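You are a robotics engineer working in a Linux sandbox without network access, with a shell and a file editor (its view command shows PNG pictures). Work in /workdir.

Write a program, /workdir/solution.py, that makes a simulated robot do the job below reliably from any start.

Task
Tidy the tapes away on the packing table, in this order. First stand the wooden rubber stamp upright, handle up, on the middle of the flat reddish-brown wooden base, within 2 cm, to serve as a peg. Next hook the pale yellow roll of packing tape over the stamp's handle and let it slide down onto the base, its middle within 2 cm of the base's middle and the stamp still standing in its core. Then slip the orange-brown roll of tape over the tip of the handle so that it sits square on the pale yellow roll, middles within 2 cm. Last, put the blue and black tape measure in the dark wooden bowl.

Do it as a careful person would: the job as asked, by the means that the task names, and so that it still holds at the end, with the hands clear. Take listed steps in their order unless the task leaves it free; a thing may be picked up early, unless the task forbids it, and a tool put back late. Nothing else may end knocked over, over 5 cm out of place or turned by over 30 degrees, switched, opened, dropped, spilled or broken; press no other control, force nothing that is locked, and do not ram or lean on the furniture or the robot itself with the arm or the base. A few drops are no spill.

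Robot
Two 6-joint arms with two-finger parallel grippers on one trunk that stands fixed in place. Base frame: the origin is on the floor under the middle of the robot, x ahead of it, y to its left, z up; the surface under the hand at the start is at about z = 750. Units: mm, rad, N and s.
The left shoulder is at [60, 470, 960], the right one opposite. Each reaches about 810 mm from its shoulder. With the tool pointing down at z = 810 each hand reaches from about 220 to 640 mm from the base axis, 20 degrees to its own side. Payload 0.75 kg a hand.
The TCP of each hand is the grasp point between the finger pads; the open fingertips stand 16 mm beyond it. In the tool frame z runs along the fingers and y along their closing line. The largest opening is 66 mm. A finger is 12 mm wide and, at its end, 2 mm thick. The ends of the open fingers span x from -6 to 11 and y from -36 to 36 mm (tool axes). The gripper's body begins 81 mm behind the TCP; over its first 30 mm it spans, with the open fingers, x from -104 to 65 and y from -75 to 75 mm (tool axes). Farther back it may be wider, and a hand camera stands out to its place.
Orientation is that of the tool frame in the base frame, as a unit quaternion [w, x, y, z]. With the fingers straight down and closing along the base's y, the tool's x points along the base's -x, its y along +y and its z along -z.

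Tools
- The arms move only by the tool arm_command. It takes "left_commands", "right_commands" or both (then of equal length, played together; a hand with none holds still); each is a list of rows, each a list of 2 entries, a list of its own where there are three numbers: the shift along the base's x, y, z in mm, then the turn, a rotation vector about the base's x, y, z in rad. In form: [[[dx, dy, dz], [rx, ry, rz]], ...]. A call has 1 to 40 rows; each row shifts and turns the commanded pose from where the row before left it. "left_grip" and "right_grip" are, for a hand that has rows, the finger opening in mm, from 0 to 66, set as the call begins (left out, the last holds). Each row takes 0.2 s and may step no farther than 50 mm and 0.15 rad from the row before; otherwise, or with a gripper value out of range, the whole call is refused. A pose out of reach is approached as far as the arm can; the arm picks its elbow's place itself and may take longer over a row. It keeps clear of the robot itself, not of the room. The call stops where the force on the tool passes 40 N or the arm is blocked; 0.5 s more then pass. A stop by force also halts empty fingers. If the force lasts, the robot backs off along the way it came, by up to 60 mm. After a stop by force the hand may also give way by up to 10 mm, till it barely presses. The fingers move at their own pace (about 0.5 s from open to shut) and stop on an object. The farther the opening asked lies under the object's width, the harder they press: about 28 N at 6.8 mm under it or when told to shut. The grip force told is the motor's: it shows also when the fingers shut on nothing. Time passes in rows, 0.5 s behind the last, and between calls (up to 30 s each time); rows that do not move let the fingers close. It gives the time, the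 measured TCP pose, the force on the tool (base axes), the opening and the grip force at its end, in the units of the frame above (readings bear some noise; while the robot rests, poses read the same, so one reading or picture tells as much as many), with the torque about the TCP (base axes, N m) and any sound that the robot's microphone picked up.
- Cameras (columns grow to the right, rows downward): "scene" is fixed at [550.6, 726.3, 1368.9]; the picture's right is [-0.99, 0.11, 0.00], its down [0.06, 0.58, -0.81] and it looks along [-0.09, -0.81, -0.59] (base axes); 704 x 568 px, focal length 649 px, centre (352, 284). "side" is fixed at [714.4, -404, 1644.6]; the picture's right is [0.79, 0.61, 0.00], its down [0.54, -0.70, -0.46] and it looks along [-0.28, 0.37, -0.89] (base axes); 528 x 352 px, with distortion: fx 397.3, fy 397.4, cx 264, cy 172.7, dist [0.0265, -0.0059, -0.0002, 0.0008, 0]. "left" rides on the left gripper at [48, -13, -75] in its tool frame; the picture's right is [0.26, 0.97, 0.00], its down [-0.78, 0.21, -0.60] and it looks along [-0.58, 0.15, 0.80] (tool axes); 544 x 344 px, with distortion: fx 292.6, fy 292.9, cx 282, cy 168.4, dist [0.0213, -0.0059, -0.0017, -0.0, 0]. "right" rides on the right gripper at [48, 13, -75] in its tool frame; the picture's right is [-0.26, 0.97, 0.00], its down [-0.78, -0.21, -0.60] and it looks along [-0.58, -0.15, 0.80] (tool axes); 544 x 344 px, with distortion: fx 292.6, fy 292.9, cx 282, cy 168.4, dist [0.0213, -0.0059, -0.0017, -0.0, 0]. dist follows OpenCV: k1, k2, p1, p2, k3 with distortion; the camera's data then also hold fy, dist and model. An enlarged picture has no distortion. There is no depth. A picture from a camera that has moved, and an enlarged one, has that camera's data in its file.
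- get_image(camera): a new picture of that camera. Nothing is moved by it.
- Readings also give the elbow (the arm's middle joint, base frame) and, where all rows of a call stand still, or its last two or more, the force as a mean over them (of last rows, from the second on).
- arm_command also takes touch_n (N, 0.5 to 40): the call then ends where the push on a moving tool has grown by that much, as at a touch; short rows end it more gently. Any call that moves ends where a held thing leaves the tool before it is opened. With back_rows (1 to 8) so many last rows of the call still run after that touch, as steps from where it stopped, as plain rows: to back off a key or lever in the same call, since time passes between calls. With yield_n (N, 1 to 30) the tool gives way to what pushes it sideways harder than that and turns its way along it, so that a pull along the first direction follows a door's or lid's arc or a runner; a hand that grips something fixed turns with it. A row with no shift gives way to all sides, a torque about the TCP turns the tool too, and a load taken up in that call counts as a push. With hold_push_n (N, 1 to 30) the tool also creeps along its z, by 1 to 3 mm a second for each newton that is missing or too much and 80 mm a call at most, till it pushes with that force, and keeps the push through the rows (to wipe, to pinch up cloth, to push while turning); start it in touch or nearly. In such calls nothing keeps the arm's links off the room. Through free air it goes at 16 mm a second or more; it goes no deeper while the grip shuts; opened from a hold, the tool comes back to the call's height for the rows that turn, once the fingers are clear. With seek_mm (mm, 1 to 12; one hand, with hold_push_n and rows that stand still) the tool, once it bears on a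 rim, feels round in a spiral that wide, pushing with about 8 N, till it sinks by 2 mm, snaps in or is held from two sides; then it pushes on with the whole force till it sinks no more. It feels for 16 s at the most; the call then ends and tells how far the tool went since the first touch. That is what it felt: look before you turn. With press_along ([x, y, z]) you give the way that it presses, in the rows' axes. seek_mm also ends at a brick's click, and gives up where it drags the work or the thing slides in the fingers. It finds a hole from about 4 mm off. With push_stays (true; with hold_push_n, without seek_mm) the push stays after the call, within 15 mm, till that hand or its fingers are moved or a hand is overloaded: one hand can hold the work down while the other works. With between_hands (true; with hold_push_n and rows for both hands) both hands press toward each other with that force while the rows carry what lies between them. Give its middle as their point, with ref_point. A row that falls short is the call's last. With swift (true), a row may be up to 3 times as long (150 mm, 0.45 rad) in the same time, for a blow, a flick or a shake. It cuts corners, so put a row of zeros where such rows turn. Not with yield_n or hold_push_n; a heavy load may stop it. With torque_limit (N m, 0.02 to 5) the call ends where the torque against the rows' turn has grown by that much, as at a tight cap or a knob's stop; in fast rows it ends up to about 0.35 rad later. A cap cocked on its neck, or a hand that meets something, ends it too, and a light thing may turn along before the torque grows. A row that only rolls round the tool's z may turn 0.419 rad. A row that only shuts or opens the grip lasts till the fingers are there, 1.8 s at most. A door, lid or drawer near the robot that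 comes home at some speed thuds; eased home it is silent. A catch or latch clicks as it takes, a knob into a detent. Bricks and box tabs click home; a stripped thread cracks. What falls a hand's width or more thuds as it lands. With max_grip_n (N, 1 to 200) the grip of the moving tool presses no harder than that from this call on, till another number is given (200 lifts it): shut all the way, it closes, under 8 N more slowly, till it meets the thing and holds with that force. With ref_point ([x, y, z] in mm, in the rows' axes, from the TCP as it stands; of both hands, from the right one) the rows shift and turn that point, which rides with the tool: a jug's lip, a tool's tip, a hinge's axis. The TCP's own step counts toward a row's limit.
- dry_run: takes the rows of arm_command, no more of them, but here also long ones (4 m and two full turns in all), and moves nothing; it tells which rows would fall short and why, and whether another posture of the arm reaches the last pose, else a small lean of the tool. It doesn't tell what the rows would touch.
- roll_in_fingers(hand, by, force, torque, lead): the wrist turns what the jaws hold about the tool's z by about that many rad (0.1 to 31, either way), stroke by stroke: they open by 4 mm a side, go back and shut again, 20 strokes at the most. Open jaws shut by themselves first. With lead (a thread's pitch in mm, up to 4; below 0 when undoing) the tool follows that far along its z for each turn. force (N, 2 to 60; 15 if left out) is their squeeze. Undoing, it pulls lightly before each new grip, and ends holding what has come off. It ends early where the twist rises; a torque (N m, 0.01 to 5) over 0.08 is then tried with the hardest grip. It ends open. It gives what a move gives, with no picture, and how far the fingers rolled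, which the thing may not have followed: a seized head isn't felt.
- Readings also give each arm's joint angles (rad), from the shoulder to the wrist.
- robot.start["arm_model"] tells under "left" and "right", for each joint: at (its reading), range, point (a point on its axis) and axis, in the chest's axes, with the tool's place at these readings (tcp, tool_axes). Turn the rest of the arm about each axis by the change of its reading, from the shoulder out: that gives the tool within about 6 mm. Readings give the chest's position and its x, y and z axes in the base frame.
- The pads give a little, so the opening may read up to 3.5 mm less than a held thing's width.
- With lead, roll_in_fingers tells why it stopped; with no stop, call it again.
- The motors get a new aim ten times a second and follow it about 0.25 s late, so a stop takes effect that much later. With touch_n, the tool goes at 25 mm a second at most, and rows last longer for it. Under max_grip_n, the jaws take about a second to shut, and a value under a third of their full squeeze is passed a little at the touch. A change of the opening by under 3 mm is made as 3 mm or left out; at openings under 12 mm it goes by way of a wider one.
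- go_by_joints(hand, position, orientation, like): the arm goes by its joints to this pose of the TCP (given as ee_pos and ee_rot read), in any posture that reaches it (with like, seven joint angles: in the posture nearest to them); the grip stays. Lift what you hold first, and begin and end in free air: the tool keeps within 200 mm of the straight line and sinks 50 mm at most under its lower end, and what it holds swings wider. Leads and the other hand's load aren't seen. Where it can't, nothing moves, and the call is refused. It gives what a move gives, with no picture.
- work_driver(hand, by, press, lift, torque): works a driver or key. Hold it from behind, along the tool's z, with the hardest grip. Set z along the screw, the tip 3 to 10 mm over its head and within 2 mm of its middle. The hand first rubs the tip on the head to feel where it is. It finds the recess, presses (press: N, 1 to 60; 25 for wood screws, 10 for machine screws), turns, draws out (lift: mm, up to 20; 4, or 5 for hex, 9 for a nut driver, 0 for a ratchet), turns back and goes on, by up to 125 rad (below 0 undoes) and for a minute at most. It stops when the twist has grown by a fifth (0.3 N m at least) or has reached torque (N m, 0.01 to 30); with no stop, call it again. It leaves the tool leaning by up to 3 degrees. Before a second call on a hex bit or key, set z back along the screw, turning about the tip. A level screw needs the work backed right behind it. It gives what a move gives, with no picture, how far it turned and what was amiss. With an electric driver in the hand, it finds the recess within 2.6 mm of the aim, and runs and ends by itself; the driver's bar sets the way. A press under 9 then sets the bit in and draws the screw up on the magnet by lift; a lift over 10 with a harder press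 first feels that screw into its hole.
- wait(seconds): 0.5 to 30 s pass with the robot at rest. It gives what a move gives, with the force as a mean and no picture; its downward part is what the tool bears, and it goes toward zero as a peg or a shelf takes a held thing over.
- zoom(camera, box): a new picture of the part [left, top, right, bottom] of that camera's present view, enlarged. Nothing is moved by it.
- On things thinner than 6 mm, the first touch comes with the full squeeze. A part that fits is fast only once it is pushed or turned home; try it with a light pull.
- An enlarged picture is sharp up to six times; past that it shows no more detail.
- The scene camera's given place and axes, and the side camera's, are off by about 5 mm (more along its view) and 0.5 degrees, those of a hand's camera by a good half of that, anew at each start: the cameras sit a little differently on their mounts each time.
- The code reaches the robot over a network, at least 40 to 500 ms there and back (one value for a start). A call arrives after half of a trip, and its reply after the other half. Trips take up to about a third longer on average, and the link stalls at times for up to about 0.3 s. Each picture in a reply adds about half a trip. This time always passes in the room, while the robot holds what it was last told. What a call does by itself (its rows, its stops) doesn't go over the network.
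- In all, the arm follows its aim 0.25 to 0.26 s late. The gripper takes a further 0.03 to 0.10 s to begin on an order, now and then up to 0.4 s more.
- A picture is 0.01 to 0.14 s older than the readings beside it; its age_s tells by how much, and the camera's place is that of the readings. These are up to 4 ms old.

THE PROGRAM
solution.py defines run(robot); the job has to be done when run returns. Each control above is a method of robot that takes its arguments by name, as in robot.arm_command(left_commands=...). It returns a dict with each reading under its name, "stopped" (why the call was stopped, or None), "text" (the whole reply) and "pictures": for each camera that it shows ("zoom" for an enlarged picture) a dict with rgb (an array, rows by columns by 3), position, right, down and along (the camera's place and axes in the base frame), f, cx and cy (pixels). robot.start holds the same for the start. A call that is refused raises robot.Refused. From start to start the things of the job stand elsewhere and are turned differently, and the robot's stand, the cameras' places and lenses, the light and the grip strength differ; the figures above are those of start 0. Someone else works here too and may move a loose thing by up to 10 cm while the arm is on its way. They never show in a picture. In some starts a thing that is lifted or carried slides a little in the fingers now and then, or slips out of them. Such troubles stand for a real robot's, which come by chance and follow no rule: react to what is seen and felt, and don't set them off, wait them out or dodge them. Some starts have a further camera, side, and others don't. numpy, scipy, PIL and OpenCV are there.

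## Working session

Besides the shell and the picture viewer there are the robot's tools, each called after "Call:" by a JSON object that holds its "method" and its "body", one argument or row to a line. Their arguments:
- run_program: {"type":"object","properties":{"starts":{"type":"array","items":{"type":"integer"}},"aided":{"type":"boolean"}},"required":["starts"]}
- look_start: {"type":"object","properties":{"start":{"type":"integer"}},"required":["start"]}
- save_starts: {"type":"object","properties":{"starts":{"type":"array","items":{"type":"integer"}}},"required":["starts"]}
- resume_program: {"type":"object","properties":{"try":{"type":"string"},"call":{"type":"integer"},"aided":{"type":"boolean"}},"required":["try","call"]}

Start 0 reads:
t: 0.0
left_ee_pos: [342.0, 90.8, 992.0]
left_ee_rot: [-0.004, 0.001, 1.0, 0.005]
left_force: [1.2, -1.6, 0.5]
left_ft_torque: [0.02, 0.01, 0.01]
left_grip_width: 65.9
left_gripper_force: 0.0
left_joint angles: [0.93, 0.417, 0.0, 1.215, 0.0, 1.524, 0.929]
left_elbow: [164.9, 329.1, 1209.9]
right_ee_pos: [357.0, -218.0, 1062.7]
right_ee_rot: [-0.003, -0.002, 1.0, -0.004]
right_force: [0.5, 1.1, -0.8]
right_ft_torque: [-0.03, -0.03, 0.01]
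right_grip_width: 65.9
right_gripper_force: 0.0
right_joint angles: [0.705, 0.108, 0.0, 1.428, -0.002, 1.614, 0.7]
right_elbow: [130.1, -411.0, 1251.9]
chest position: [0.2, 0.1, 960.1]
chest axes: [[1.0, 0.0, 0.0], [0.0, 1.0, 0.0], [0.0, 0.0, 1.0]]
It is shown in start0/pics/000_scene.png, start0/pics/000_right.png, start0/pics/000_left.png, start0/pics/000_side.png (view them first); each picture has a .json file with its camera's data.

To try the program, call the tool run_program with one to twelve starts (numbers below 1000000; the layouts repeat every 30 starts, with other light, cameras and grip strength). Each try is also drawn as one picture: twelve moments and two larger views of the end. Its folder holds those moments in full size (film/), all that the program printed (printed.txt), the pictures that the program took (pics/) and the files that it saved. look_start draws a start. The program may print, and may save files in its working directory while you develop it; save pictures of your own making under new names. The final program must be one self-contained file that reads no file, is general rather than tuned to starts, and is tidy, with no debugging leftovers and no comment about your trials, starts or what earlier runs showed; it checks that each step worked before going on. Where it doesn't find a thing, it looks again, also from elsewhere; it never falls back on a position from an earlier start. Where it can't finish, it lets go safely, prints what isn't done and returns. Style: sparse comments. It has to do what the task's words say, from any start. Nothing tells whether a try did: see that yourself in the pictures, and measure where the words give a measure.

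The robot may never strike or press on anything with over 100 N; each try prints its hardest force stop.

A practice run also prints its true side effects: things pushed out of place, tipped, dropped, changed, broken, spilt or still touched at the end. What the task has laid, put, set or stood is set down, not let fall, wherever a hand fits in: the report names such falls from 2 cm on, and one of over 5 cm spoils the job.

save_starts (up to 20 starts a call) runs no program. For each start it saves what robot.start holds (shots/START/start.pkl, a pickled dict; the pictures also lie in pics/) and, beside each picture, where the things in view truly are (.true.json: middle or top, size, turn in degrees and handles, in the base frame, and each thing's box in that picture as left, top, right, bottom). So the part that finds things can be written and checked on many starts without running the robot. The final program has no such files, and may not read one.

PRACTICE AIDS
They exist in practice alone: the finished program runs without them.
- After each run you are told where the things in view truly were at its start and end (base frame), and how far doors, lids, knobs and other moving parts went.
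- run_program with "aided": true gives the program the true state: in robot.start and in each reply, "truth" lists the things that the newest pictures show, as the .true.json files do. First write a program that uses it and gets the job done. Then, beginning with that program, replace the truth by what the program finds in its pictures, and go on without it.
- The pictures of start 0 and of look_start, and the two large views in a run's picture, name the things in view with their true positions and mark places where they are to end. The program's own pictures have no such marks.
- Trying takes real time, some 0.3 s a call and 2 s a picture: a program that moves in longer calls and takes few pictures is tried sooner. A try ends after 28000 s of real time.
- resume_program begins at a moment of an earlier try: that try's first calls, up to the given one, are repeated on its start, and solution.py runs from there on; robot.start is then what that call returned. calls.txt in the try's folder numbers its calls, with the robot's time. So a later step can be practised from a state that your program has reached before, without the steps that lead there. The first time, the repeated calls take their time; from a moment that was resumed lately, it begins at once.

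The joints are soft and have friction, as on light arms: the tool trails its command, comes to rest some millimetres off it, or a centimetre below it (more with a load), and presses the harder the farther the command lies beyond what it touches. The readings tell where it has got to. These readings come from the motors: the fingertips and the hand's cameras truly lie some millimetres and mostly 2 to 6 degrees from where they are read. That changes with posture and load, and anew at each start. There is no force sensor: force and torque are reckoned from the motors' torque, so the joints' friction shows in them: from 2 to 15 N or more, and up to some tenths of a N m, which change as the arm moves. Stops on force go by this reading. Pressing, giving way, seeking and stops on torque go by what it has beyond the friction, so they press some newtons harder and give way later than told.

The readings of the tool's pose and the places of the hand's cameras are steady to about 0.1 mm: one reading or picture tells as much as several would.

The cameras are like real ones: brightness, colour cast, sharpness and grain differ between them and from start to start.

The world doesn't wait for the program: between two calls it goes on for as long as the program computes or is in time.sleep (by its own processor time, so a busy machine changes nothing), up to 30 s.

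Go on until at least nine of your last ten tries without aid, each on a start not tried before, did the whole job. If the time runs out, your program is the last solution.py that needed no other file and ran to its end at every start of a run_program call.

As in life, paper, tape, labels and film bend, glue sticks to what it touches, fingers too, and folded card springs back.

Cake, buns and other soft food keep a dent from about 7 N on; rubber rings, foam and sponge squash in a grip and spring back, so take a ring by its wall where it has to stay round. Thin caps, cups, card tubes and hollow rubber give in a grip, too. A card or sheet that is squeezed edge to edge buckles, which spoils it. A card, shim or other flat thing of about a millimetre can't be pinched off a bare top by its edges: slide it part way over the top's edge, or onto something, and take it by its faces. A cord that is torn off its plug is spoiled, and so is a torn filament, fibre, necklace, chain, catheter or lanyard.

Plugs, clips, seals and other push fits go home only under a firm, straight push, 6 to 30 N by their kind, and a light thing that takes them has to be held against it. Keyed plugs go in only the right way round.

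```bash
cd /workdir; ls -laR . | head -60; nproc; free -g; python3 -V; python3 -c "import cv2, scipy, numpy; print(cv2.__version__, scipy.__version__, numpy.__version__)"; pip list 2>/dev/null | head -80
```

```text
.:
total 16
drwxr-xr-x  4 agent agent 4096 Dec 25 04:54 .
drwxr-xr-x 22 root  root  4096 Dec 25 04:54 ..
drwxr-xr-x  2 agent agent 4096 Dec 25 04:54 pics
drwxr-xr-x  3 agent agent 4096 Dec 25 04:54 start0

./pics:
total 8
drwxr-xr-x 2 agent agent 4096 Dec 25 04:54 .
drwxr-xr-x 4 agent agent 4096 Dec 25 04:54 ..

./start0:
total 12
drwxr-xr-x 3 agent agent 4096 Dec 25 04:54 .
drwxr-xr-x 4 agent agent 4096 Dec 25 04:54 ..
drwxr-xr-x 2 agent agent 4096 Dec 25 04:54 pics

./start0/pics:
total 1368
drwxr-xr-x 2 agent agent   4096 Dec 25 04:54 .
drwxr-xr-x 3 agent agent   4096 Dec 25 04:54 ..
-rw-r--r-- 1 agent agent    269 Jan  1  1970 000_left.json
-rw-r--r-- 1 agent agent 246707 Jan  1  1970 000_left.png
-rw-r--r-- 1 agent agent    274 Jan  1  1970 000_right.json
-rw-r--r-- 1 agent agent 218335 Jan  1  1970 000_right.png
-rw-r--r-- 1 agent agent    194 Jan  1  1970 000_scene.json
-rw-r--r-- 1 agent agent 601938 Jan  1  1970 000_scene.png
-rw-r--r-- 1 agent agent    275 Jan  1  1970 000_side.json
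-rw-r--r-- 1 agent agent 300292 Jan  1  1970 000_side.png
2
               total        used        free      shared  buff/cache   available
Mem:               3           0           3           0           0           3
Swap:              0           0           0
Python 3.13.15
4.12.0 1.16.1 2.3.5
```

View /workdir/start0/pics/000_scene.png

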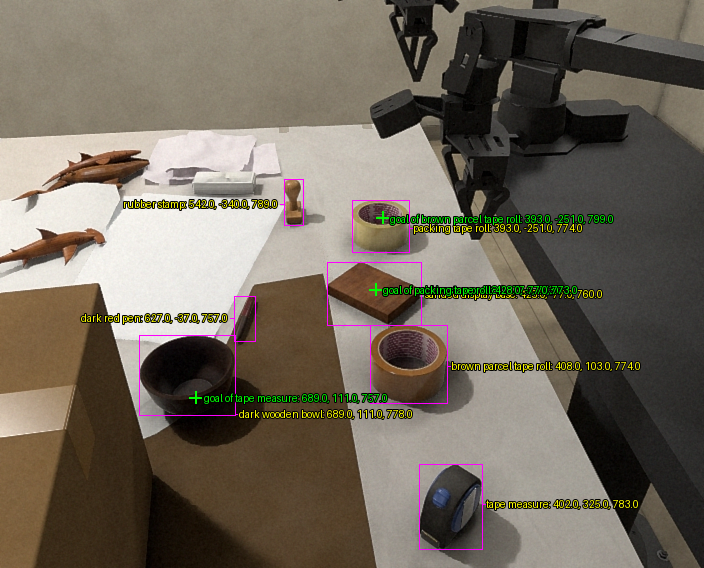

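View /workdir/start0/pics/000_right.png

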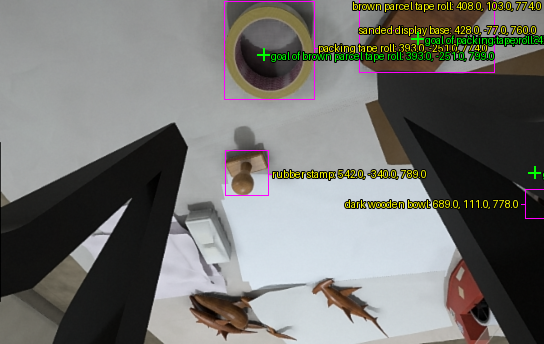

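View /workdir/start0/pics/000_left.png

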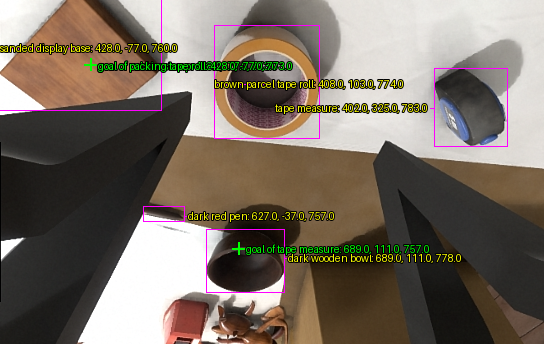

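View /workdir/start0/pics/000_side.png

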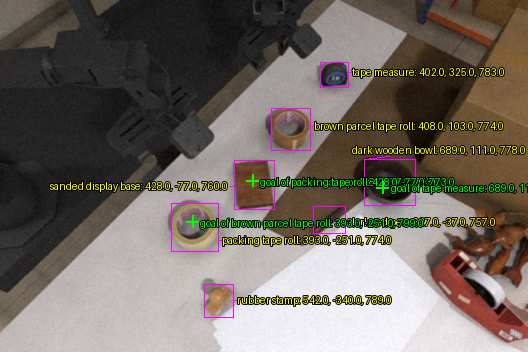

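Call:
{"method": "save_starts", "body": {
  "starts": [0,1,2,3,4,5,6,7,8,9,10,11,12,13,14,15,16,17,18,19]
}}

```text
shots/0: start.pkl, pics/000_scene.true.json, pics/000_right.true.json, pics/000_left.true.json, pics/000_side.true.json
shots/1: start.pkl, pics/000_scene.true.json, pics/000_right.true.json, pics/000_left.true.json, pics/000_side.true.json
shots/2: start.pkl, pics/000_scene.true.json, pics/000_right.true.json, pics/000_left.true.json, pics/000_side.true.json
shots/3: start.pkl, pics/000_scene.true.json, pics/000_right.true.json, pics/000_left.true.json, pics/000_side.true.json
shots/4: start.pkl, pics/000_scene.true.json, pics/000_right.true.json, pics/000_left.true.json, pics/000_side.true.json
shots/5: start.pkl, pics/000_scene.true.json, pics/000_right.true.json, pics/000_left.true.json, pics/000_side.true.json
shots/6: start.pkl, pics/000_scene.true.json, pics/000_right.true.json, pics/000_left.true.json, pics/000_side.true.json
shots/7: start.pkl, pics/000_scene.true.json, pics/000_right.true.json, pics/000_left.true.json, pics/000_side.true.json
shots/8: start.pkl, pics/000_scene.true.json, pics/000_right.true.json, pics/000_left.true.json, pics/000_side.true.json
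shots/9: start.pkl, pics/000_scene.true.json, pics/000_right.true.json, pics/000_left.true.json, pics/000_side.true.json
shots/10: start.pkl, pics/000_scene.true.json, pics/000_right.true.json, pics/000_left.true.json, pics/000_side.true.json
shots/11: start.pkl, pics/000_scene.true.json, pics/000_right.true.json, pics/000_left.true.json, pics/000_side.true.json
shots/12: start.pkl, pics/000_scene.true.json, pics/000_right.true.json, pics/000_left.true.json, pics/000_side.true.json
shots/13: start.pkl, pics/000_scene.true.json, pics/000_right.true.json, pics/000_left.true.json, pics/000_side.true.json
shots/14: start.pkl, pics/000_scene.true.json, pics/000_right.true.json, pics/000_left.true.json, pics/000_side.true.json
shots/15: start.pkl, pics/000_scene.true.json, pics/000_right.true.json, pics/000_left.true.json, pics/000_side.true.json
shots/16: start.pkl, pics/000_scene.true.json, pics/000_right.true.json, pics/000_left.true.json, pics/000_side.true.json
shots/17: start.pkl, pics/000_scene.true.json, pics/000_right.true.json, pics/000_left.true.json, pics/000_side.true.json
shots/18: start.pkl, pics/000_scene.true.json, pics/000_right.true.json, pics/000_left.true.json, pics/000_side.true.json
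shots/19: start.pkl, pics/000_scene.true.json, pics/000_right.true.json, pics/000_left.true.json, pics/000_side.true.json
```

```bash
cd /workdir; cat start0/pics/*.json; ls shots shots/0 shots/0/pics
```

```text
{"position": [293.7, 78.0, 1066.9], "right": [-0.2541, 0.9671, 0.0119], "down": [0.7806, 0.1977, 0.593], "along": [0.5711, 0.16, -0.8051], "f": 292.6, "cx": 282.0, "cy": 168.4, "fy": 292.9, "dist": [0.0213, -0.0059, -0.0017, -0.0, 0], "model": "radial", "age_s": 0.097}{"position": [309.5, -204.3, 1137.1], "right": [0.2534, 0.9673, -0.0082], "down": [0.7794, -0.1991, 0.594], "along": [0.573, -0.1569, -0.8044], "f": 292.6, "cx": 282.0, "cy": 168.4, "fy": 292.9, "dist": [0.0213, -0.0059, -0.0017, -0.0, 0], "model": "radial", "age_s": 0.076}{"position": [550.6, 726.3, 1368.9], "right": [-0.9942, 0.1073, 0.0], "down": [0.0628, 0.5821, -0.8107], "along": [-0.087, -0.806, -0.5855], "f": 648.7, "cx": 352.0, "cy": 284.0, "age_s": 0.086}{"position": [714.4, -404.0, 1644.6], "right": [0.7927, 0.6096, 0.0], "down": [0.5402, -0.7025, -0.4634], "along": [-0.2825, 0.3673, -0.8862], "f": 397.3, "cx": 264.0, "cy": 172.7, "fy": 397.4, "dist": [0.0265, -0.0059, -0.0002, 0.0008, 0], "model": "radial", "age_s": 0.077}shots:
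0
1
10
11
12
13
14
15
16
17
18
19
2
3
4
5
6
7
8
9

shots/0:
pics
start.pkl

shots/0/pics:
000_left.json
000_left.png
000_left.true.json
000_right.json
000_right.png
000_right.true.json
000_scene.json
000_scene.png
000_scene.true.json
000_side.json
000_side.png
000_side.true.json
```

```bash
cd /workdir; cat shots/0/pics/000_scene.true.json; echo; python3 -c "
import pickle
d=pickle.load(open('shots/0/start.pkl','rb'))
for k,v in d.items():
    if k=='pictures':
        for c,p in v.items(): print(c,{a:(b if a!='rgb' else b.shape) for a,b in p.items()})
    else: print(k,repr(v))
"
```

```text
{"time_s": 0.0, "things": [{"name": "rubber stamp", "centre": [542.0, -340.0, 789.0], "size": [62.0, 32.0, 78.0], "yaw": 90.0, "tilt": 0, "foot_top_z": [750.0, 828.0], "handles": [[542.0, -340.0, 811.0]], "box": [284, 179, 303, 225]}, {"name": "sanded display base", "centre": [428.0, -77.0, 760.0], "size": [85.0, 120.0, 20.0], "yaw": 45.0, "tilt": 0, "foot_top_z": [750.0, 770.0], "box": [327, 262, 421, 325]}, {"name": "packing tape roll", "centre": [393.0, -251.0, 774.0], "size": [99.0, 98.0, 48.0], "yaw": 14.0, "tilt": 0, "foot_top_z": [750.0, 798.0], "box": [352, 200, 409, 252]}, {"name": "brown parcel tape roll", "centre": [408.0, 103.0, 774.0], "size": [99.0, 98.0, 48.0], "yaw": -49.0, "tilt": 0, "foot_top_z": [750.0, 798.0], "box": [370, 325, 447, 403]}, {"name": "tape measure", "centre": [402.0, 325.0, 783.0], "size": [72.0, 32.0, 67.0], "yaw": 43.0, "tilt": 1, "foot_top_z": [750.0, 817.0], "box": [419, 464, 482, 549]}, {"name": "wood bowl", "top": [689.0, 111.0, 757.0], "size": [47.0, 47.0], "yaw": -4.0}, {"name": "dark red pen", "centre": [627.0, -37.0, 757.0], "size": [100.0, 12.0, 13.0], "yaw": 78.0, "tilt": 9, "foot_top_z": [749.0, 764.0], "box": [234, 296, 255, 341]},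 {"name": "dark wooden bowl", "centre": [689.0, 111.0, 778.0], "size": [116.0, 113.0, 57.0], "yaw": -4.0, "tilt": 0, "foot_top_z": [750.0, 807.0], "box": [139, 335, 235, 415]}]}
stopped None
text 't: 0.0\nleft_ee_pos: [342.0, 90.8, 992.0]\nleft_ee_rot: [-0.004, 0.001, 1.0, 0.005]\nleft_force: [1.2, -1.6, 0.5]\nleft_ft_torque: [0.02, 0.01, 0.01]\nleft_grip_width: 65.9\nleft_gripper_force: 0.0\nleft_joint angles: [0.93, 0.417, 0.0, 1.215, 0.0, 1.524, 0.929]\nleft_elbow: [164.9, 329.1, 1209.9]\nright_ee_pos: [357.0, -218.0, 1062.7]\nright_ee_rot: [-0.003, -0.002, 1.0, -0.004]\nright_force: [0.5, 1.1, -0.8]\nright_ft_torque: [-0.03, -0.03, 0.01]\nright_grip_width: 65.9\nright_gripper_force: 0.0\nright_joint angles: [0.705, 0.108, 0.0, 1.428, -0.002, 1.614, 0.7]\nright_elbow: [130.1, -411.0, 1251.9]\nchest position: [0.2, 0.1, 960.1]\nchest axes: [[1.0, 0.0, 0.0], [0.0, 1.0, 0.0], [0.0, 0.0, 1.0]]'
t 0.0
left_ee_pos [342.0, 90.8, 992.0]
left_ee_rot [-0.004, 0.001, 1.0, 0.005]
left_force [1.2, -1.6, 0.5]
left_ft_torque [0.02, 0.01, 0.01]
left_grip_width 65.9
left_gripper_force 0.0
left_joint angles [0.93, 0.417, 0.0, 1.215, 0.0, 1.524, 0.929]
left_elbow [164.9, 329.1, 1209.9]
right_ee_pos [357.0, -218.0, 1062.7]
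right_ee_rot [-0.003, -0.002, 1.0, -0.004]
right_force [0.5, 1.1, -0.8]
right_ft_torque [-0.03, -0.03, 0.01]
right_grip_width 65.9
right_gripper_force 0.0
right_joint angles [0.705, 0.108, 0.0, 1.428, -0.002, 1.614, 0.7]
right_elbow [130.1, -411.0, 1251.9]
chest position [0.2, 0.1, 960.1]
chest axes [[1.0, 0.0, 0.0], [0.0, 1.0, 0.0], [0.0, 0.0, 1.0]]
scene {'position': array([ 550.6,  726.3, 1368.9]), 'right': array([-0.9942,  0.1073,  0.    ]), 'down': array([ 0.0628,  0.5821, -0.8107]), 'along': array([-0.087 , -0.806 , -0.5855]), 'f': 648.7, 'cx': 352.0, 'cy': 284.0, 'age_s': 0.086, 'rgb': (568, 704, 3)}
right {'position': array([ 309.5, -204.3, 1137.1]), 'right': array([ 0.2534,  0.9673, -0.0082]), 'down': array([ 0.7794, -0.1991,  0.594 ]), 'along': array([ 0.573 , -0.1569, -0.8044]), 'f': 292.6, 'cx': 282.0, 'cy': 168.4, 'fy': 292.9, 'dist': array([ 0.0213, -0.0059, -0.0017, -0.    ,  0.    ]), 'model': 'radial', 'age_s': 0.076, 'rgb': (344, 544, 3)}
left {'position': array([ 293.7,   78. , 1066.9]), 'right': array([-0.2541,  0.9671,  0.0119]), 'down': array([0.7806, 0.1977, 0.593 ]), 'along': array([ 0.5711,  0.16  , -0.8051]), 'f': 292.6, 'cx': 282.0, 'cy': 168.4, 'fy': 292.9, 'dist': array([ 0.0213, -0.0059, -0.0017, -0.    ,  0.    ]), 'model': 'radial', 'age_s': 0.097, 'rgb': (344, 544, 3)}
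side {'position': array([ 714.4, -404. , 1644.6]), 'right': array([0.7927, 0.6096, 0.    ]), 'down': array([ 0.5402, -0.7025, -0.4634]), 'along': array([-0.2825,  0.3673, -0.8862]), 'f': 397.3, 'cx': 264.0, 'cy': 172.7, 'fy': 397.4, 'dist': array([ 0.0265, -0.0059, -0.0002,  0.0008,  0.    ]), 'model': 'radial', 'age_s': 0.077, 'rgb': (352, 528, 3)}
arm_model {'left': {'at': [0.93113, 0.41678, 0.0, 1.21545, 0.00017, 1.52315, 0.92869], 'range': [[-3.05433, 3.05433], [-1.81514, 1.22173], [0.0, 0.0], [0.03491, 3.10669], [-3.05433, 3.05433], [-1.8326, 2.19911], [-3.05433, 3.05433]], 'point': [[60.0, 470.0, -48.0], [60.0, 470.0, 0.0], [60.0, 470.0, 0.0], [165.0, 328.9, 250.2], [284.2, 168.7, 237.9], [343.8, 88.6, 231.8], [342.9, 89.8, 127.0]], 'axis': [[0.0, 0.0, -1.0], [0.8023, 0.597, 0.0], [0.0, 0.0, 0.0], [0.8023, 0.597, 0.0], [-0.5958, 0.8008, 0.0615], [0.8023, 0.597, -0.0002], [0.0084, -0.011, 0.9999]], 'slides': [False, False, False, False, False, False, False], 'tcp': [342.2, 90.8, 32.0], 'tool_axes': [[-1.0, 0.0015, 0.0076], [0.0016, 0.9999, 0.0109], [-0.0076, 0.011, -0.9999]]}, 'right': {'at': [0.70424, 0.10769, 0.0, 1.42803, -0.00105, 1.61478, 0.70005], 'range': [[-3.05433, 3.05433], [-1.81514, 1.22173], [0.0, 0.0], [0.03491, 3.10669], [-3.05433, 3.05433], [-1.8326, 2.19911], [-3.05433, 3.05433]], 'point': [[60.0, -470.0, -48.1], [60.0, -470.0, 0.0], [60.0, -470.0, 0.0], [129.7, -410.8, 291.9], [282.0, -281.4, 298.9], [358.2, -216.7, 302.4], [357.5, -217.3, 197.6]], 'axis': [[0.0, 0.0, 1.0], [-0.6475, 0.7621, 0.0], [0.0, 0.0, 0.0], [-0.6475, 0.7621, 0.0], [0.7616, 0.6471, 0.035], [-0.6475, 0.7621, -0.001], [-0.0061, -0.0065, -1.0]], 'slides': [False, False, False, False, False, False, False], 'tcp': [357.0, -218.0, 102.6], 'tool_axes': [[-1.0, -0.0034, 0.0053], [-0.0034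, 1.0, -0.0065], [-0.0053, -0.0065, -1.0]]}}
```

Call:
{"method": "save_starts", "body": {
  "starts": [20,21,22,23,24,25,26,27,28,29,30,31,32,33,34,35,36,37,38,39]
}}

```text
shots/20: start.pkl, pics/000_scene.true.json, pics/000_right.true.json, pics/000_left.true.json, pics/000_side.true.json
shots/21: start.pkl, pics/000_scene.true.json, pics/000_right.true.json, pics/000_left.true.json, pics/000_side.true.json
shots/22: start.pkl, pics/000_scene.true.json, pics/000_right.true.json, pics/000_left.true.json, pics/000_side.true.json
shots/23: start.pkl, pics/000_scene.true.json, pics/000_right.true.json, pics/000_left.true.json, pics/000_side.true.json
shots/24: start.pkl, pics/000_scene.true.json, pics/000_right.true.json, pics/000_left.true.json, pics/000_side.true.json
shots/25: start.pkl, pics/000_scene.true.json, pics/000_right.true.json, pics/000_left.true.json, pics/000_side.true.json
shots/26: start.pkl, pics/000_scene.true.json, pics/000_right.true.json, pics/000_left.true.json, pics/000_side.true.json
shots/27: start.pkl, pics/000_scene.true.json, pics/000_right.true.json, pics/000_left.true.json, pics/000_side.true.json
shots/28: start.pkl, pics/000_scene.true.json, pics/000_right.true.json, pics/000_left.true.json, pics/000_side.true.json
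shots/29: start.pkl, pics/000_scene.true.json, pics/000_right.true.json, pics/000_left.true.json, pics/000_side.true.json
shots/30: start.pkl, pics/000_scene.true.json, pics/000_right.true.json, pics/000_left.true.json, pics/000_side.true.json
shots/31: start.pkl, pics/000_scene.true.json, pics/000_right.true.json, pics/000_left.true.json, pics/000_side.true.json
shots/32: start.pkl, pics/000_scene.true.json, pics/000_right.true.json, pics/000_left.true.json, pics/000_side.true.json
shots/33: start.pkl, pics/000_scene.true.json, pics/000_right.true.json, pics/000_left.true.json, pics/000_side.true.json
shots/34: start.pkl, pics/000_scene.true.json, pics/000_right.true.json, pics/000_left.true.json, pics/000_side.true.json
shots/35: start.pkl, pics/000_scene.true.json, pics/000_right.true.json, pics/000_left.true.json, pics/000_side.true.json
shots/36: start.pkl, pics/000_scene.true.json, pics/000_right.true.json, pics/000_left.true.json, pics/000_side.true.json
shots/37: start.pkl, pics/000_scene.true.json, pics/000_right.true.json, pics/000_left.true.json, pics/000_side.true.json
shots/38: start.pkl, pics/000_scene.true.json, pics/000_right.true.json, pics/000_left.true.json, pics/000_side.true.json
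shots/39: start.pkl, pics/000_scene.true.json, pics/000_right.true.json, pics/000_left.true.json, pics/000_side.true.json
```

```bash
cd /workdir; mkdir -p dev; cat > dev/common.py <<'E'
import pickle, json, numpy as np, cv2, os, glob
def load(s):
    d=pickle.load(open(f'/workdir/shots/{s}/start.pkl','rb'))
    T={}
    for f in glob.glob(f'/workdir/shots/{s}/pics/*.true.json'):
        for t in json.load(open(f))['things']:
            T.setdefault(t['name'],t)
    return d,T
def montage(ims,cols,path,scale=1):
    h=max(i.shape[0] for i in ims); w=max(i.shape[1] for i in ims)
    rows=(len(ims)+cols-1)//cols
    M=np.zeros((rows*h,cols*w,3),np.uint8)
    for k,i in enumerate(ims):
        M[k//cols*h:k//cols*h+i.shape[0],k%cols*w:k%cols*w+i.shape[1]]=i
    if scale!=1: M=cv2.resize(M,None,fx=scale,fy=scale,interpolation=cv2.INTER_AREA if scale<1 else cv2.INTER_CUBIC)
    cv2.imwrite(path,M[...,::-1])
E
cd dev; python3 -c "
from common import *
for s in range(40):
    d,T=load(s)
    print(s, [c for c in d['pictures']], d['left_ee_pos'], d['right_ee_pos'], d['pictures']['scene']['position'],d['pictures']['scene']['f'],d['pictures']['scene']['rgb'].shape)
    for n in sorted(T):
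        t=T[n]
        if 'centre' in t: print('    ',n,t['centre'],t['size'],t['yaw'],t['tilt'])
" > ../all.txt; head -120 ../all.txt
python3 -c "
from common import *
for g in range(4):
    ims=[]
    for s in range(g*9,g*9+9):
        d,T=load(s); im=d['pictures']['scene']['rgb'].copy(); cv2.putText(im,str(s),(10,30),0,1,(255,0,0),2); ims.append(im)
    montage(ims,3,f'm{g}.png',0.9)
"
```

```text
0 ['scene', 'right', 'left', 'side'] [342.0, 90.8, 992.0] [357.0, -218.0, 1062.7] [ 550.6  726.3 1368.9] 648.7 (568, 704, 3)
     brown parcel tape roll [408.0, 103.0, 774.0] [99.0, 98.0, 48.0] -49.0 0
     dark red pen [627.0, -37.0, 757.0] [100.0, 12.0, 13.0] 78.0 9
     dark wooden bowl [689.0, 111.0, 778.0] [116.0, 113.0, 57.0] -4.0 0
     packing tape roll [393.0, -251.0, 774.0] [99.0, 98.0, 48.0] 14.0 0
     rubber stamp [542.0, -340.0, 789.0] [62.0, 32.0, 78.0] 90.0 0
     sanded display base [428.0, -77.0, 760.0] [85.0, 120.0, 20.0] 45.0 0
     tape measure [402.0, 325.0, 783.0] [72.0, 32.0, 67.0] 43.0 1
1 ['scene', 'right', 'left', 'side'] [338.5, 103.0, 992.0] [323.9, -142.5, 1039.9] [ 973.2  513.2 1900.7] 780.3 (568, 704, 3)
     brown parcel tape roll [336.0, 137.0, 774.0] [99.0, 98.0, 48.0] -85.0 0
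     dark red pen [577.0, 13.0, 757.0] [100.0, 12.0, 13.0] 78.0 9
     dark wooden bowl [580.0, 150.0, 778.0] [116.0, 113.0, 57.0] -99.0 0
     packing tape roll [374.0, -263.0, 774.0] [99.0, 98.0, 48.0] 107.0 0
     rubber stamp [418.0, -377.0, 789.0] [62.0, 32.0, 78.0] 90.0 0
     sanded display base [407.0, -30.0, 760.0] [85.0, 120.0, 20.0] -19.0 0
     tape measure [403.0, 398.0, 783.0] [72.0, 32.0, 67.0] -152.0 1
2 ['scene', 'right', 'left', 'side'] [404.0, 341.5, 1092.4] [286.6, -46.0, 1074.3] [1113.7 -275.2 1430.9] 637.2 (568, 704, 3)
     brown parcel tape roll [343.0, 331.0, 774.0] [99.0, 98.0, 48.0] -22.0 0
     dark red pen [577.0, 113.0, 757.0] [100.0, 12.0, 13.0] 78.0 9
     dark wooden bowl [629.0, 259.0, 778.0] [116.0, 113.0, 57.0] 30.0 0
     packing tape roll [309.0, -151.0, 774.0] [99.0, 98.0, 48.0] 25.0 0
     rubber stamp [310.0, -276.0, 789.0] [62.0, 32.0, 78.0] 90.0 0
     sanded display base [332.0, 77.0, 760.0] [85.0, 120.0, 20.0] -54.0 0
     tape measure [489.0, 472.0, 783.0] [72.0, 32.0, 67.0] -15.0 1
3 ['scene', 'right', 'left', 'side'] [401.2, 272.3, 1055.6] [342.1, -88.3, 992.0] [ 896.2  388.4 1490.4] 725.0 (568, 704, 3)
     brown parcel tape roll [340.0, 188.0, 774.0] [99.0, 98.0, 48.0] 40.0 0
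     carving wrapped in paper [574.0, -364.0, 766.0] [120.0, 50.0, 32.0] 174.0 0
     dark red pen [527.0, 63.0, 757.0] [100.0, 12.0, 13.0] 78.0 9
     dark wooden bowl [447.0, 403.0, 778.0] [116.0, 113.0, 57.0] 175.0 0
     packing tape roll [384.0, -105.0, 774.0] [99.0, 98.0, 48.0] -165.0 0
     rubber stamp [299.0, -281.0, 789.0] [62.0, 32.0, 78.0] 90.0 0
     sanded display base [365.0, 40.0, 760.0] [85.0, 120.0, 20.0] 80.0 0
     tape measure [304.0, 328.0, 783.0] [72.0, 32.0, 67.0] -7.0 1Traceback (most recent call last):
  File "<string>", line 8, in <module>
    if 'centre' in t: print('    ',n,t['centre'],t['size'],t['yaw'],t['tilt'])
                                                 ~^^^^^^^^
KeyError: 'size'
```

```bash
cd /workdir/dev; python3 -c "
from common import *
for s in range(40):
    d,T=load(s)
    print(s, [c for c in d['pictures']], d['left_ee_pos'], d['right_ee_pos'], d['pictures']['scene']['position'],d['pictures']['scene']['f'],d['pictures']['scene']['rgb'].shape)
    for n in sorted(T):
        t=T[n]
        if 'centre' in t: print('    ',n,t['centre'],t.get('size'),t.get('yaw'),t.get('tilt'))
" > ../all.txt; grep -v '^ ' ../all.txt; for n in "rubber stamp" "tape measure" "wooden bowl" "display base" "packing tape" "parcel tape"; do grep "$n" ../all.txt | head -30 | sed "s/ *$n//" | tr '\n' ';' | tr -d '[]' | sed 's/\.0//g'; echo; echo; done; grep '^ ' ../all.txt | sed 's/\[.*//' | sort | uniq -c
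```

```text
0 ['scene', 'right', 'left', 'side'] [342.0, 90.8, 992.0] [357.0, -218.0, 1062.7] [ 550.6  726.3 1368.9] 648.7 (568, 704, 3)
1 ['scene', 'right', 'left', 'side'] [338.5, 103.0, 992.0] [323.9, -142.5, 1039.9] [ 973.2  513.2 1900.7] 780.3 (568, 704, 3)
2 ['scene', 'right', 'left', 'side'] [404.0, 341.5, 1092.4] [286.6, -46.0, 1074.3] [1113.7 -275.2 1430.9] 637.2 (568, 704, 3)
3 ['scene', 'right', 'left', 'side'] [401.2, 272.3, 1055.6] [342.1, -88.3, 992.0] [ 896.2  388.4 1490.4] 725.0 (568, 704, 3)
4 ['scene', 'right', 'left', 'side'] [332.5, 123.0, 1048.9] [328.5, -132.3, 992.2] [1041.1 -125.6 1470.7] 582.5 (568, 704, 3)
5 ['scene', 'right', 'left', 'side'] [323.9, 142.3, 992.6] [328.1, -133.1, 1019.3] [ 774.4 -294.3 1632.3] 573.1 (568, 704, 3)
6 ['scene', 'right', 'left', 'side'] [280.0, 76.1, 1067.4] [353.5, -223.4, 1047.7] [ 860.4  280.9 1596.5] 623.1 (568, 704, 3)
7 ['scene', 'right', 'left', 'side'] [376.1, 182.5, 992.7] [329.8, -129.6, 1056.6] [ 880.6 -387.2 1440.6] 653.6 (568, 704, 3)
8 ['scene', 'right', 'left', 'side'] [269.5, 107.9, 1072.4] [333.3, -118.6, 992.2] [1021.4  300.  1529.8] 610.9 (568, 704, 3)
9 ['scene', 'right', 'left', 'side'] [286.0, 45.3, 1054.7] [346.9, -233.7, 1055.8] [ 812.5 -614.3 1891.2] 758.5 (568, 704, 3)
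10 ['scene', 'right', 'left', 'side'] [323.6, 144.8, 1059.0] [265.7, -115.1, 1064.9] [ 550.6  631.9 1518.6] 617.0 (568, 704, 3)
11 ['scene', 'right', 'left', 'side'] [361.8, 210.8, 1047.7] [330.6, -124.1, 992.4] [ 546.7 -568.7 1514.2] 560.4 (568, 704, 3)
12 ['scene', 'right', 'left', 'side'] [329.4, 129.8, 1013.0] [271.5, -103.4, 1077.6] [ 974.2   74.9 1553.6] 686.3 (568, 704, 3)
13 ['scene', 'right', 'left', 'side'] [381.4, 172.2, 992.2] [335.1, -114.1, 1028.4] [ 749.6  496.3 1652.5] 524.6 (568, 704, 3)
14 ['scene', 'right', 'left', 'side'] [328.7, 132.5, 992.2] [315.8, -159.7, 1089.5] [1099.5  -97.6 1474.2] 584.0 (568, 704, 3)
15 ['scene', 'right', 'left', 'side'] [279.0, 81.6, 1063.9] [302.9, -184.3, 1090.1] [1025.   371.7 1795.1] 780.3 (568, 704, 3)
16 ['scene', 'right', 'left', 'side'] [343.1, 86.0, 992.3] [376.2, -182.3, 992.8] [1237.9 -446.3 1716.3] 780.3 (568, 704, 3)
17 ['scene', 'right', 'left', 'side'] [404.9, 213.8, 992.5] [329.0, -131.1, 1053.2] [ 800.4 -510.5 1347.5] 628.5 (568, 704, 3)
18 ['scene', 'right', 'left', 'side'] [299.7, 189.7, 1090.4] [342.5, -88.4, 992.0] [ 917.1  561.2 1943.5] 780.3 (568, 704, 3)
19 ['scene', 'right', 'left', 'side'] [274.1, 94.8, 1070.2] [377.1, -180.0, 993.5] [ 770.5 -621.  1553.7] 616.1 (568, 704, 3)
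20 ['scene', 'right', 'left', 'side'] [267.8, 111.9, 1066.7] [362.1, -209.5, 1028.4] [ 844.5  272.3 1566.8] 604.9 (568, 704, 3)
21 ['scene', 'right', 'left', 'side'] [334.7, 250.8, 1020.3] [347.2, -68.4, 991.8] [ 761.8 -251.8 1623.4] 588.7 (568, 704, 3)
22 ['scene', 'right', 'left', 'side'] [311.5, 169.3, 1052.4] [333.0, -119.9, 1025.0] [ 975.9 -129.7 1586.9] 610.9 (568, 704, 3)
23 ['scene', 'right', 'left', 'side'] [314.8, 162.2, 1035.3] [334.1, -116.2, 992.2] [ 704.1  360.  1664.4] 573.3 (568, 704, 3)
24 ['scene', 'right', 'left', 'side'] [332.0, 124.0, 992.3] [380.1, -175.4, 993.2] [ 991.4 -302.3 1528.8] 684.1 (568, 704, 3)
25 ['scene', 'right', 'left', 'side'] [278.0, 84.7, 1077.4] [348.6, -231.7, 1060.3] [ 896.2  -38.  1662.2] 603.3 (568, 704, 3)
26 ['scene', 'right', 'left', 'side'] [351.3, 227.9, 1058.0] [283.3, -59.8, 1042.5] [ 483.  -608.9 1551.3] 618.2 (568, 704, 3)
27 ['scene', 'right', 'left', 'side'] [324.8, 141.0, 1062.9] [321.2, -723.7, 1052.6] [ 979.4 -781.3 1491.1] 544.6 (568, 704, 3)
28 ['scene', 'right', 'left', 'side'] [351.5, 44.9, 991.0] [342.9, -238.7, 1062.9] [ 809.5  204.8 1577. ] 667.9 (568, 704, 3)
29 ['scene', 'right', 'left', 'side'] [332.2, 123.2, 992.7] [322.8, -146.5, 1059.7] [ 895.8  300.9 1692.4] 599.6 (568, 704, 3)
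30 ['scene', 'right', 'left', 'side'] [271.7, 100.8, 1059.6] [309.7, -173.0, 1064.9] [1015.1   50.1 1564.2] 660.7 (568, 704, 3)
31 ['scene', 'right', 'left', 'side'] [329.4, 128.9, 1028.9] [371.6, -192.0, 1025.2] [ 824.   360.6 1621.5] 678.3 (568, 704, 3)
32 ['scene', 'right', 'left', 'side'] [439.7, 333.1, 1027.7] [350.7, -44.4, 991.4] [ 939.2 -920.1 1568. ] 780.3 (568, 704, 3)
33 ['scene', 'right', 'left', 'side'] [348.3, 232.0, 1062.2] [345.8, -74.6, 991.5] [-340.8  454.  1477.3] 611.2 (568, 704, 3)
34 ['scene', 'right', 'left', 'side'] [314.3, 164.5, 1061.5] [325.9, -138.8, 1042.5] [ 803.3  186.6 1673. ] 622.7 (568, 704, 3)
35 ['scene', 'right', 'left', 'side'] [267.8, 110.9, 1087.6] [372.7, -188.9, 992.5] [ 255.5  771.3 1365.3] 670.5 (568, 704, 3)
36 ['scene', 'right', 'left', 'side'] [328.5, 133.2, 991.7] [353.2, -224.4, 1061.6] [ 725.3  457.9 1569. ] 592.1 (568, 704, 3)
37 ['scene', 'right', 'left', 'side'] [276.4, 87.5, 1076.4] [269.5, -107.4, 1068.3] [ 882.5  -65.  1562.8] 769.4 (568, 704, 3)
38 ['scene', 'right', 'left', 'side'] [322.0, 147.9, 1065.2] [331.1, -124.1, 991.9] [ 938.1 -236.9 1642.9] 571.9 (568, 704, 3)
39 ['scene', 'right', 'left', 'side'] [344.3, 81.0, 992.4] [311.9, -167.6, 1064.5] [ 745.   420.  1555.1] 608.2 (568, 704, 3)
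 542, -340, 789 62, 32, 78 90 0; 418, -377, 789 62, 32, 78 90 0; 310, -276, 789 62, 32, 78 90 0; 299, -281, 789 62, 32, 78 90 0; 364, -389, 789 62, 32, 78 90 0; 425, -349, 789 62, 32, 78 90 0; 520, -360, 789 62, 32, 78 90 0; 453, -176, 789 62, 32, 78 90 0; 510, -419, 789 62, 32, 78 90 0; 457, -352, 789 62, 32, 78 90 0; 484, -366, 789 62, 32, 78 90 0; 448, -274, 789 62, 32, 78 90 0; 367, -271, 789 62, 32, 78 90 0; 327, -337, 789 62, 32, 78 90 0; 413, -346, 789 62, 32, 78 90 0; 330, -243, 789 62, 32, 78 90 0; 422, -376, 789 62, 32, 78 90 0; 462, -245, 789 62, 32, 78 90 0; 536, -351, 789 62, 32, 78 90 0; 470, -398, 789 62, 32, 78 90 0; 386, -242, 789 62, 32, 78 90 0; 415, -264, 789 62, 32, 78 90 0; 483, -356, 789 62, 32, 78 90 0; 442, -390, 789 62, 32, 78 90 0; 381, -255, 789 62, 32, 78 90 0; 360, -461, 789 62, 32, 78 90 0; 289, -282, 789 62, 32, 78 90 0; 525, -193, 789 62, 32, 78 90 0; 300, -372, 789 62, 32, 78 90 0; 339, -426, 789 62, 32, 78 90 0;

 402, 325, 783 72, 32, 67 43 1; 403, 398, 783 72, 32, 67 -152 1; 489, 472, 783 72, 32, 67 -15 1; 304, 328, 783 72, 32, 67 -7 1; 467, 369, 783 72, 32, 67 -172 1; 340, 365, 783 72, 32, 67 -71 1; 596, 283, 783 72, 32, 67 47 1; 343, 232, 783 72, 32, 67 33 1; 501, 419, 783 72, 32, 67 -176 1; 303, 215, 783 72, 32, 67 -40 1; 333, 340, 783 72, 32, 67 -108 1; 465, 364, 783 72, 32, 67 66 1; 409, 405, 783 72, 32, 67 -44 1; 296, 378, 783 72, 32, 67 -162 1; 414, 287, 783 72, 32, 67 119 1; 334, 260, 783 72, 32, 67 37 1; 438, 241, 783 72, 32, 67 144 1; 419, 372, 783 72, 32, 67 -14 1; 409, 392, 783 72, 32, 67 -78 1; 315, 266, 783 72, 32, 67 -46 1; 482, 265, 783 72, 32, 67 44 1; 327, 476, 783 72, 32, 67 99 1; 447, 417, 783 72, 32, 67 -169 1; 450, 364, 783 72, 32, 67 25 1; 360, 411, 783 72, 32, 67 -102 1; 301, 154, 783 72, 32, 67 -43 1; 513, 395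, 783 72, 32, 67 128 1; 547, 362, 783 72, 32, 67 -17 1; 292, 311, 783 72, 32, 67 82 1; 341, 400, 783 72, 32, 67 65 1;

     dark 689, 111, 778 116, 113, 57 -4 0;     dark 580, 150, 778 116, 113, 57 -99 0;     dark 629, 259, 778 116, 113, 57 30 0;     dark 447, 403, 778 116, 113, 57 175 0;     dark 555, 258, 778 116, 113, 57 -72 0;     dark 520, 305, 778 116, 113, 57 -15 0;     dark 610, 99, 778 116, 113, 57 -11 0;     dark 591, 185, 778 116, 113, 57 -93 0;     dark 482, 297, 778 116, 113, 57 -10 0;     dark 558, 230, 778 116, 113, 57 160 0;     dark 578, 342, 778 116, 113, 57 85 0;     dark 468, 264, 778 116, 113, 57 -93 0;     dark 561, 415, 778 116, 113, 57 -26 0;     dark 599, 309, 778 116, 113, 57 -15 0;     dark 531, 166, 778 116, 113, 57 137 0;     dark 578, 235, 778 116, 113, 57 150 0;     dark 554, 316, 778 116, 113, 57 10 0;     dark 603, 252, 778 116, 113, 57 -90 0;     dark 521, 277, 778 116, 113, 57 179 0;     dark 591, 248, 778 116, 113, 57 -78 0;     dark 543, 168, 778 116, 113, 57 6 0;     dark 676, 157, 778 116, 113, 57 -69 0;     dark 570, 223, 778 116, 113, 57 77 0;     dark 572, 201, 778 116, 113, 57 176 0;     dark 549, 163, 778 116, 113, 57 -122 0;     dark 508, 166, 778 116, 113, 57 -24 0;     dark 664, 170, 778 116, 113, 57 -167 0;     dark 580, 150, 778 116, 113, 57 -99 0;     dark 629, 259, 778 116, 113, 57 30 0;     dark 447, 403, 778 116, 113, 57 175 0;

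     sanded 428, -77, 760 85, 120, 20 45 0;     sanded 407, -30, 760 85, 120, 20 -19 0;     sanded 332, 77, 760 85, 120, 20 -54 0;     sanded 365, 40, 760 85, 120, 20 80 0;     sanded 429, -21, 760 85, 120, 20 -75 0;     sanded 473, -58, 760 85, 120, 20 -81 0;     sanded 394, -91, 760 85, 120, 20 146 0;     sanded 473, 24, 760 85, 120, 20 -179 0;     sanded 366, -1, 760 85, 120, 20 -68 0;     sanded 422, -95, 760 85, 120, 20 63 0;     sanded 411, -6, 760 85, 120, 20 85 0;     sanded 425, -20, 760 85, 120, 20 -130 0;     sanded 436, -34, 760 85, 120, 20 -25 0;     sanded 389, -8, 760 85, 120, 20 -84 0;     sanded 389, -95, 760 85, 120, 20 0 0;     sanded 308, -82, 760 85, 120, 20 179 0;     sanded 464, -45, 760 85, 120, 20 131 0;     sanded 422, 3, 760 85, 120, 20 -103 0;     sanded 379, 44, 760 85, 120, 20 -136 0;     sanded 419, -14, 760 85, 120, 20 67 0;     sanded 441, -55, 760 85, 120, 20 94 0;     sanded 351, 56, 760 85, 120, 20 89 0;     sanded 480, 62, 760 85, 120, 20 178 0;     sanded 357, 2, 760 85, 120, 20 -64 0;     sanded 466, -19, 760 85, 120, 20 43 0;     sanded 415, -94, 760 85, 120, 20 145 0;     sanded 338, 28, 760 85, 120, 20 103 0;     sanded 425, -53, 760 85, 120, 20 -85 0;     sanded 334, -104, 760 85, 120, 20 88 0;     sanded 412, -12, 760 85, 120, 20 -63 0;

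 roll 393, -251, 774 99, 98, 48 14 0; roll 374, -263, 774 99, 98, 48 107 0; roll 309, -151, 774 99, 98, 48 25 0; roll 384, -105, 774 99, 98, 48 -165 0; roll 329, -177, 774 99, 98, 48 -89 0; roll 369, -189, 774 99, 98, 48 -101 0; roll 470, -230, 774 99, 98, 48 90 0; roll 361, -232, 774 99, 98, 48 102 0; roll 391, -182, 774 99, 98, 48 60 0; roll 355, -289, 774 99, 98, 48 125 0; roll 327, -130, 774 99, 98, 48 -169 0; roll 411, -158, 774 99, 98, 48 -89 0; roll 496, -214, 774 99, 98, 48 103 0; roll 386, -129, 774 99, 98, 48 11 0; roll 395, -227, 774 99, 98, 48 88 0; roll 412, -278, 774 99, 98, 48 -177 0; roll 393, -196, 774 99, 98, 48 11 0; roll 347, -176, 774 99, 98, 48 -103 0; roll 344, -197, 774 99, 98, 48 -14 0; roll 373, -244, 774 99, 98, 48 74 0; roll 470, -180, 774 99, 98, 48 90 0; roll 316, -139, 774 99, 98, 48 -49 0; roll 365, -196, 774 99, 98, 48 115 0; roll 368, -188, 774 99, 98, 48 -25 0; roll 489, -189, 774 99, 98, 48 148 0; roll 404, -259, 774 99, 98, 48 31 0; roll 400, -106, 774 99, 98, 48 5 0; roll 352, -208, 774 99, 98, 48 -112 0; roll 355, -245, 774 99, 98, 48 112 0; roll 320, -248, 774 99, 98, 48 -40 0;

     brown roll 408, 103, 774 99, 98, 48 -49 0;     brown roll 336, 137, 774 99, 98, 48 -85 0;     brown roll 343, 331, 774 99, 98, 48 -22 0;     brown roll 340, 188, 774 99, 98, 48 40 0;     brown roll 359, 129, 774 99, 98, 48 -135 0;     brown roll 421, 81, 774 99, 98, 48 -5 0;     brown roll 348, 159, 774 99, 98, 48 23 0;     brown roll 335, 65, 774 99, 98, 48 -39 0;     brown roll 361, 199, 774 99, 98, 48 -90 0;     brown roll 314, 42, 774 99, 98, 48 180 0;     brown roll 377, 171, 774 99, 98, 48 -152 0;     brown roll 427, 128, 774 99, 98, 48 76 0;     brown roll 408, 121, 774 99, 98, 48 -84 0;     brown roll 326, 129, 774 99, 98, 48 -140 0;     brown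 roll 334, 125, 774 99, 98, 48 136 0;     brown roll 313, 106, 774 99, 98, 48 157 0;     brown roll 419, 109, 774 99, 98, 48 148 0;     brown roll 433, 134, 774 99, 98, 48 103 0;     brown roll 432, 230, 774 99, 98, 48 -79 0;     brown roll 457, 241, 774 99, 98, 48 -3 0;     brown roll 343, 89, 774 99, 98, 48 73 0;     brown roll 360, 178, 774 99, 98, 48 -74 0;     brown roll 333, 155, 774 99, 98, 48 138 0;     brown roll 347, 163, 774 99, 98, 48 90 0;     brown roll 349, 150, 774 99, 98, 48 20 0;     brown roll 404, 171, 774 99, 98, 48 -86 0;     brown roll 425, 179, 774 99, 98, 48 -166 0;     brown roll 312, 114, 774 99, 98, 48 -126 0;     brown roll 310, 58, 774 99, 98, 48 16 0;     brown roll 319, 221, 774 99, 98, 48 -145 0;

     40      brown parcel tape roll 
     11      carving wrapped in paper 
     37      dark red pen 
     36      dark wooden bowl 
     40      packing tape roll 
     40      rubber stamp 
     40      sanded display base 
     40      tape measure 
     13      white wrapping sheet 
```

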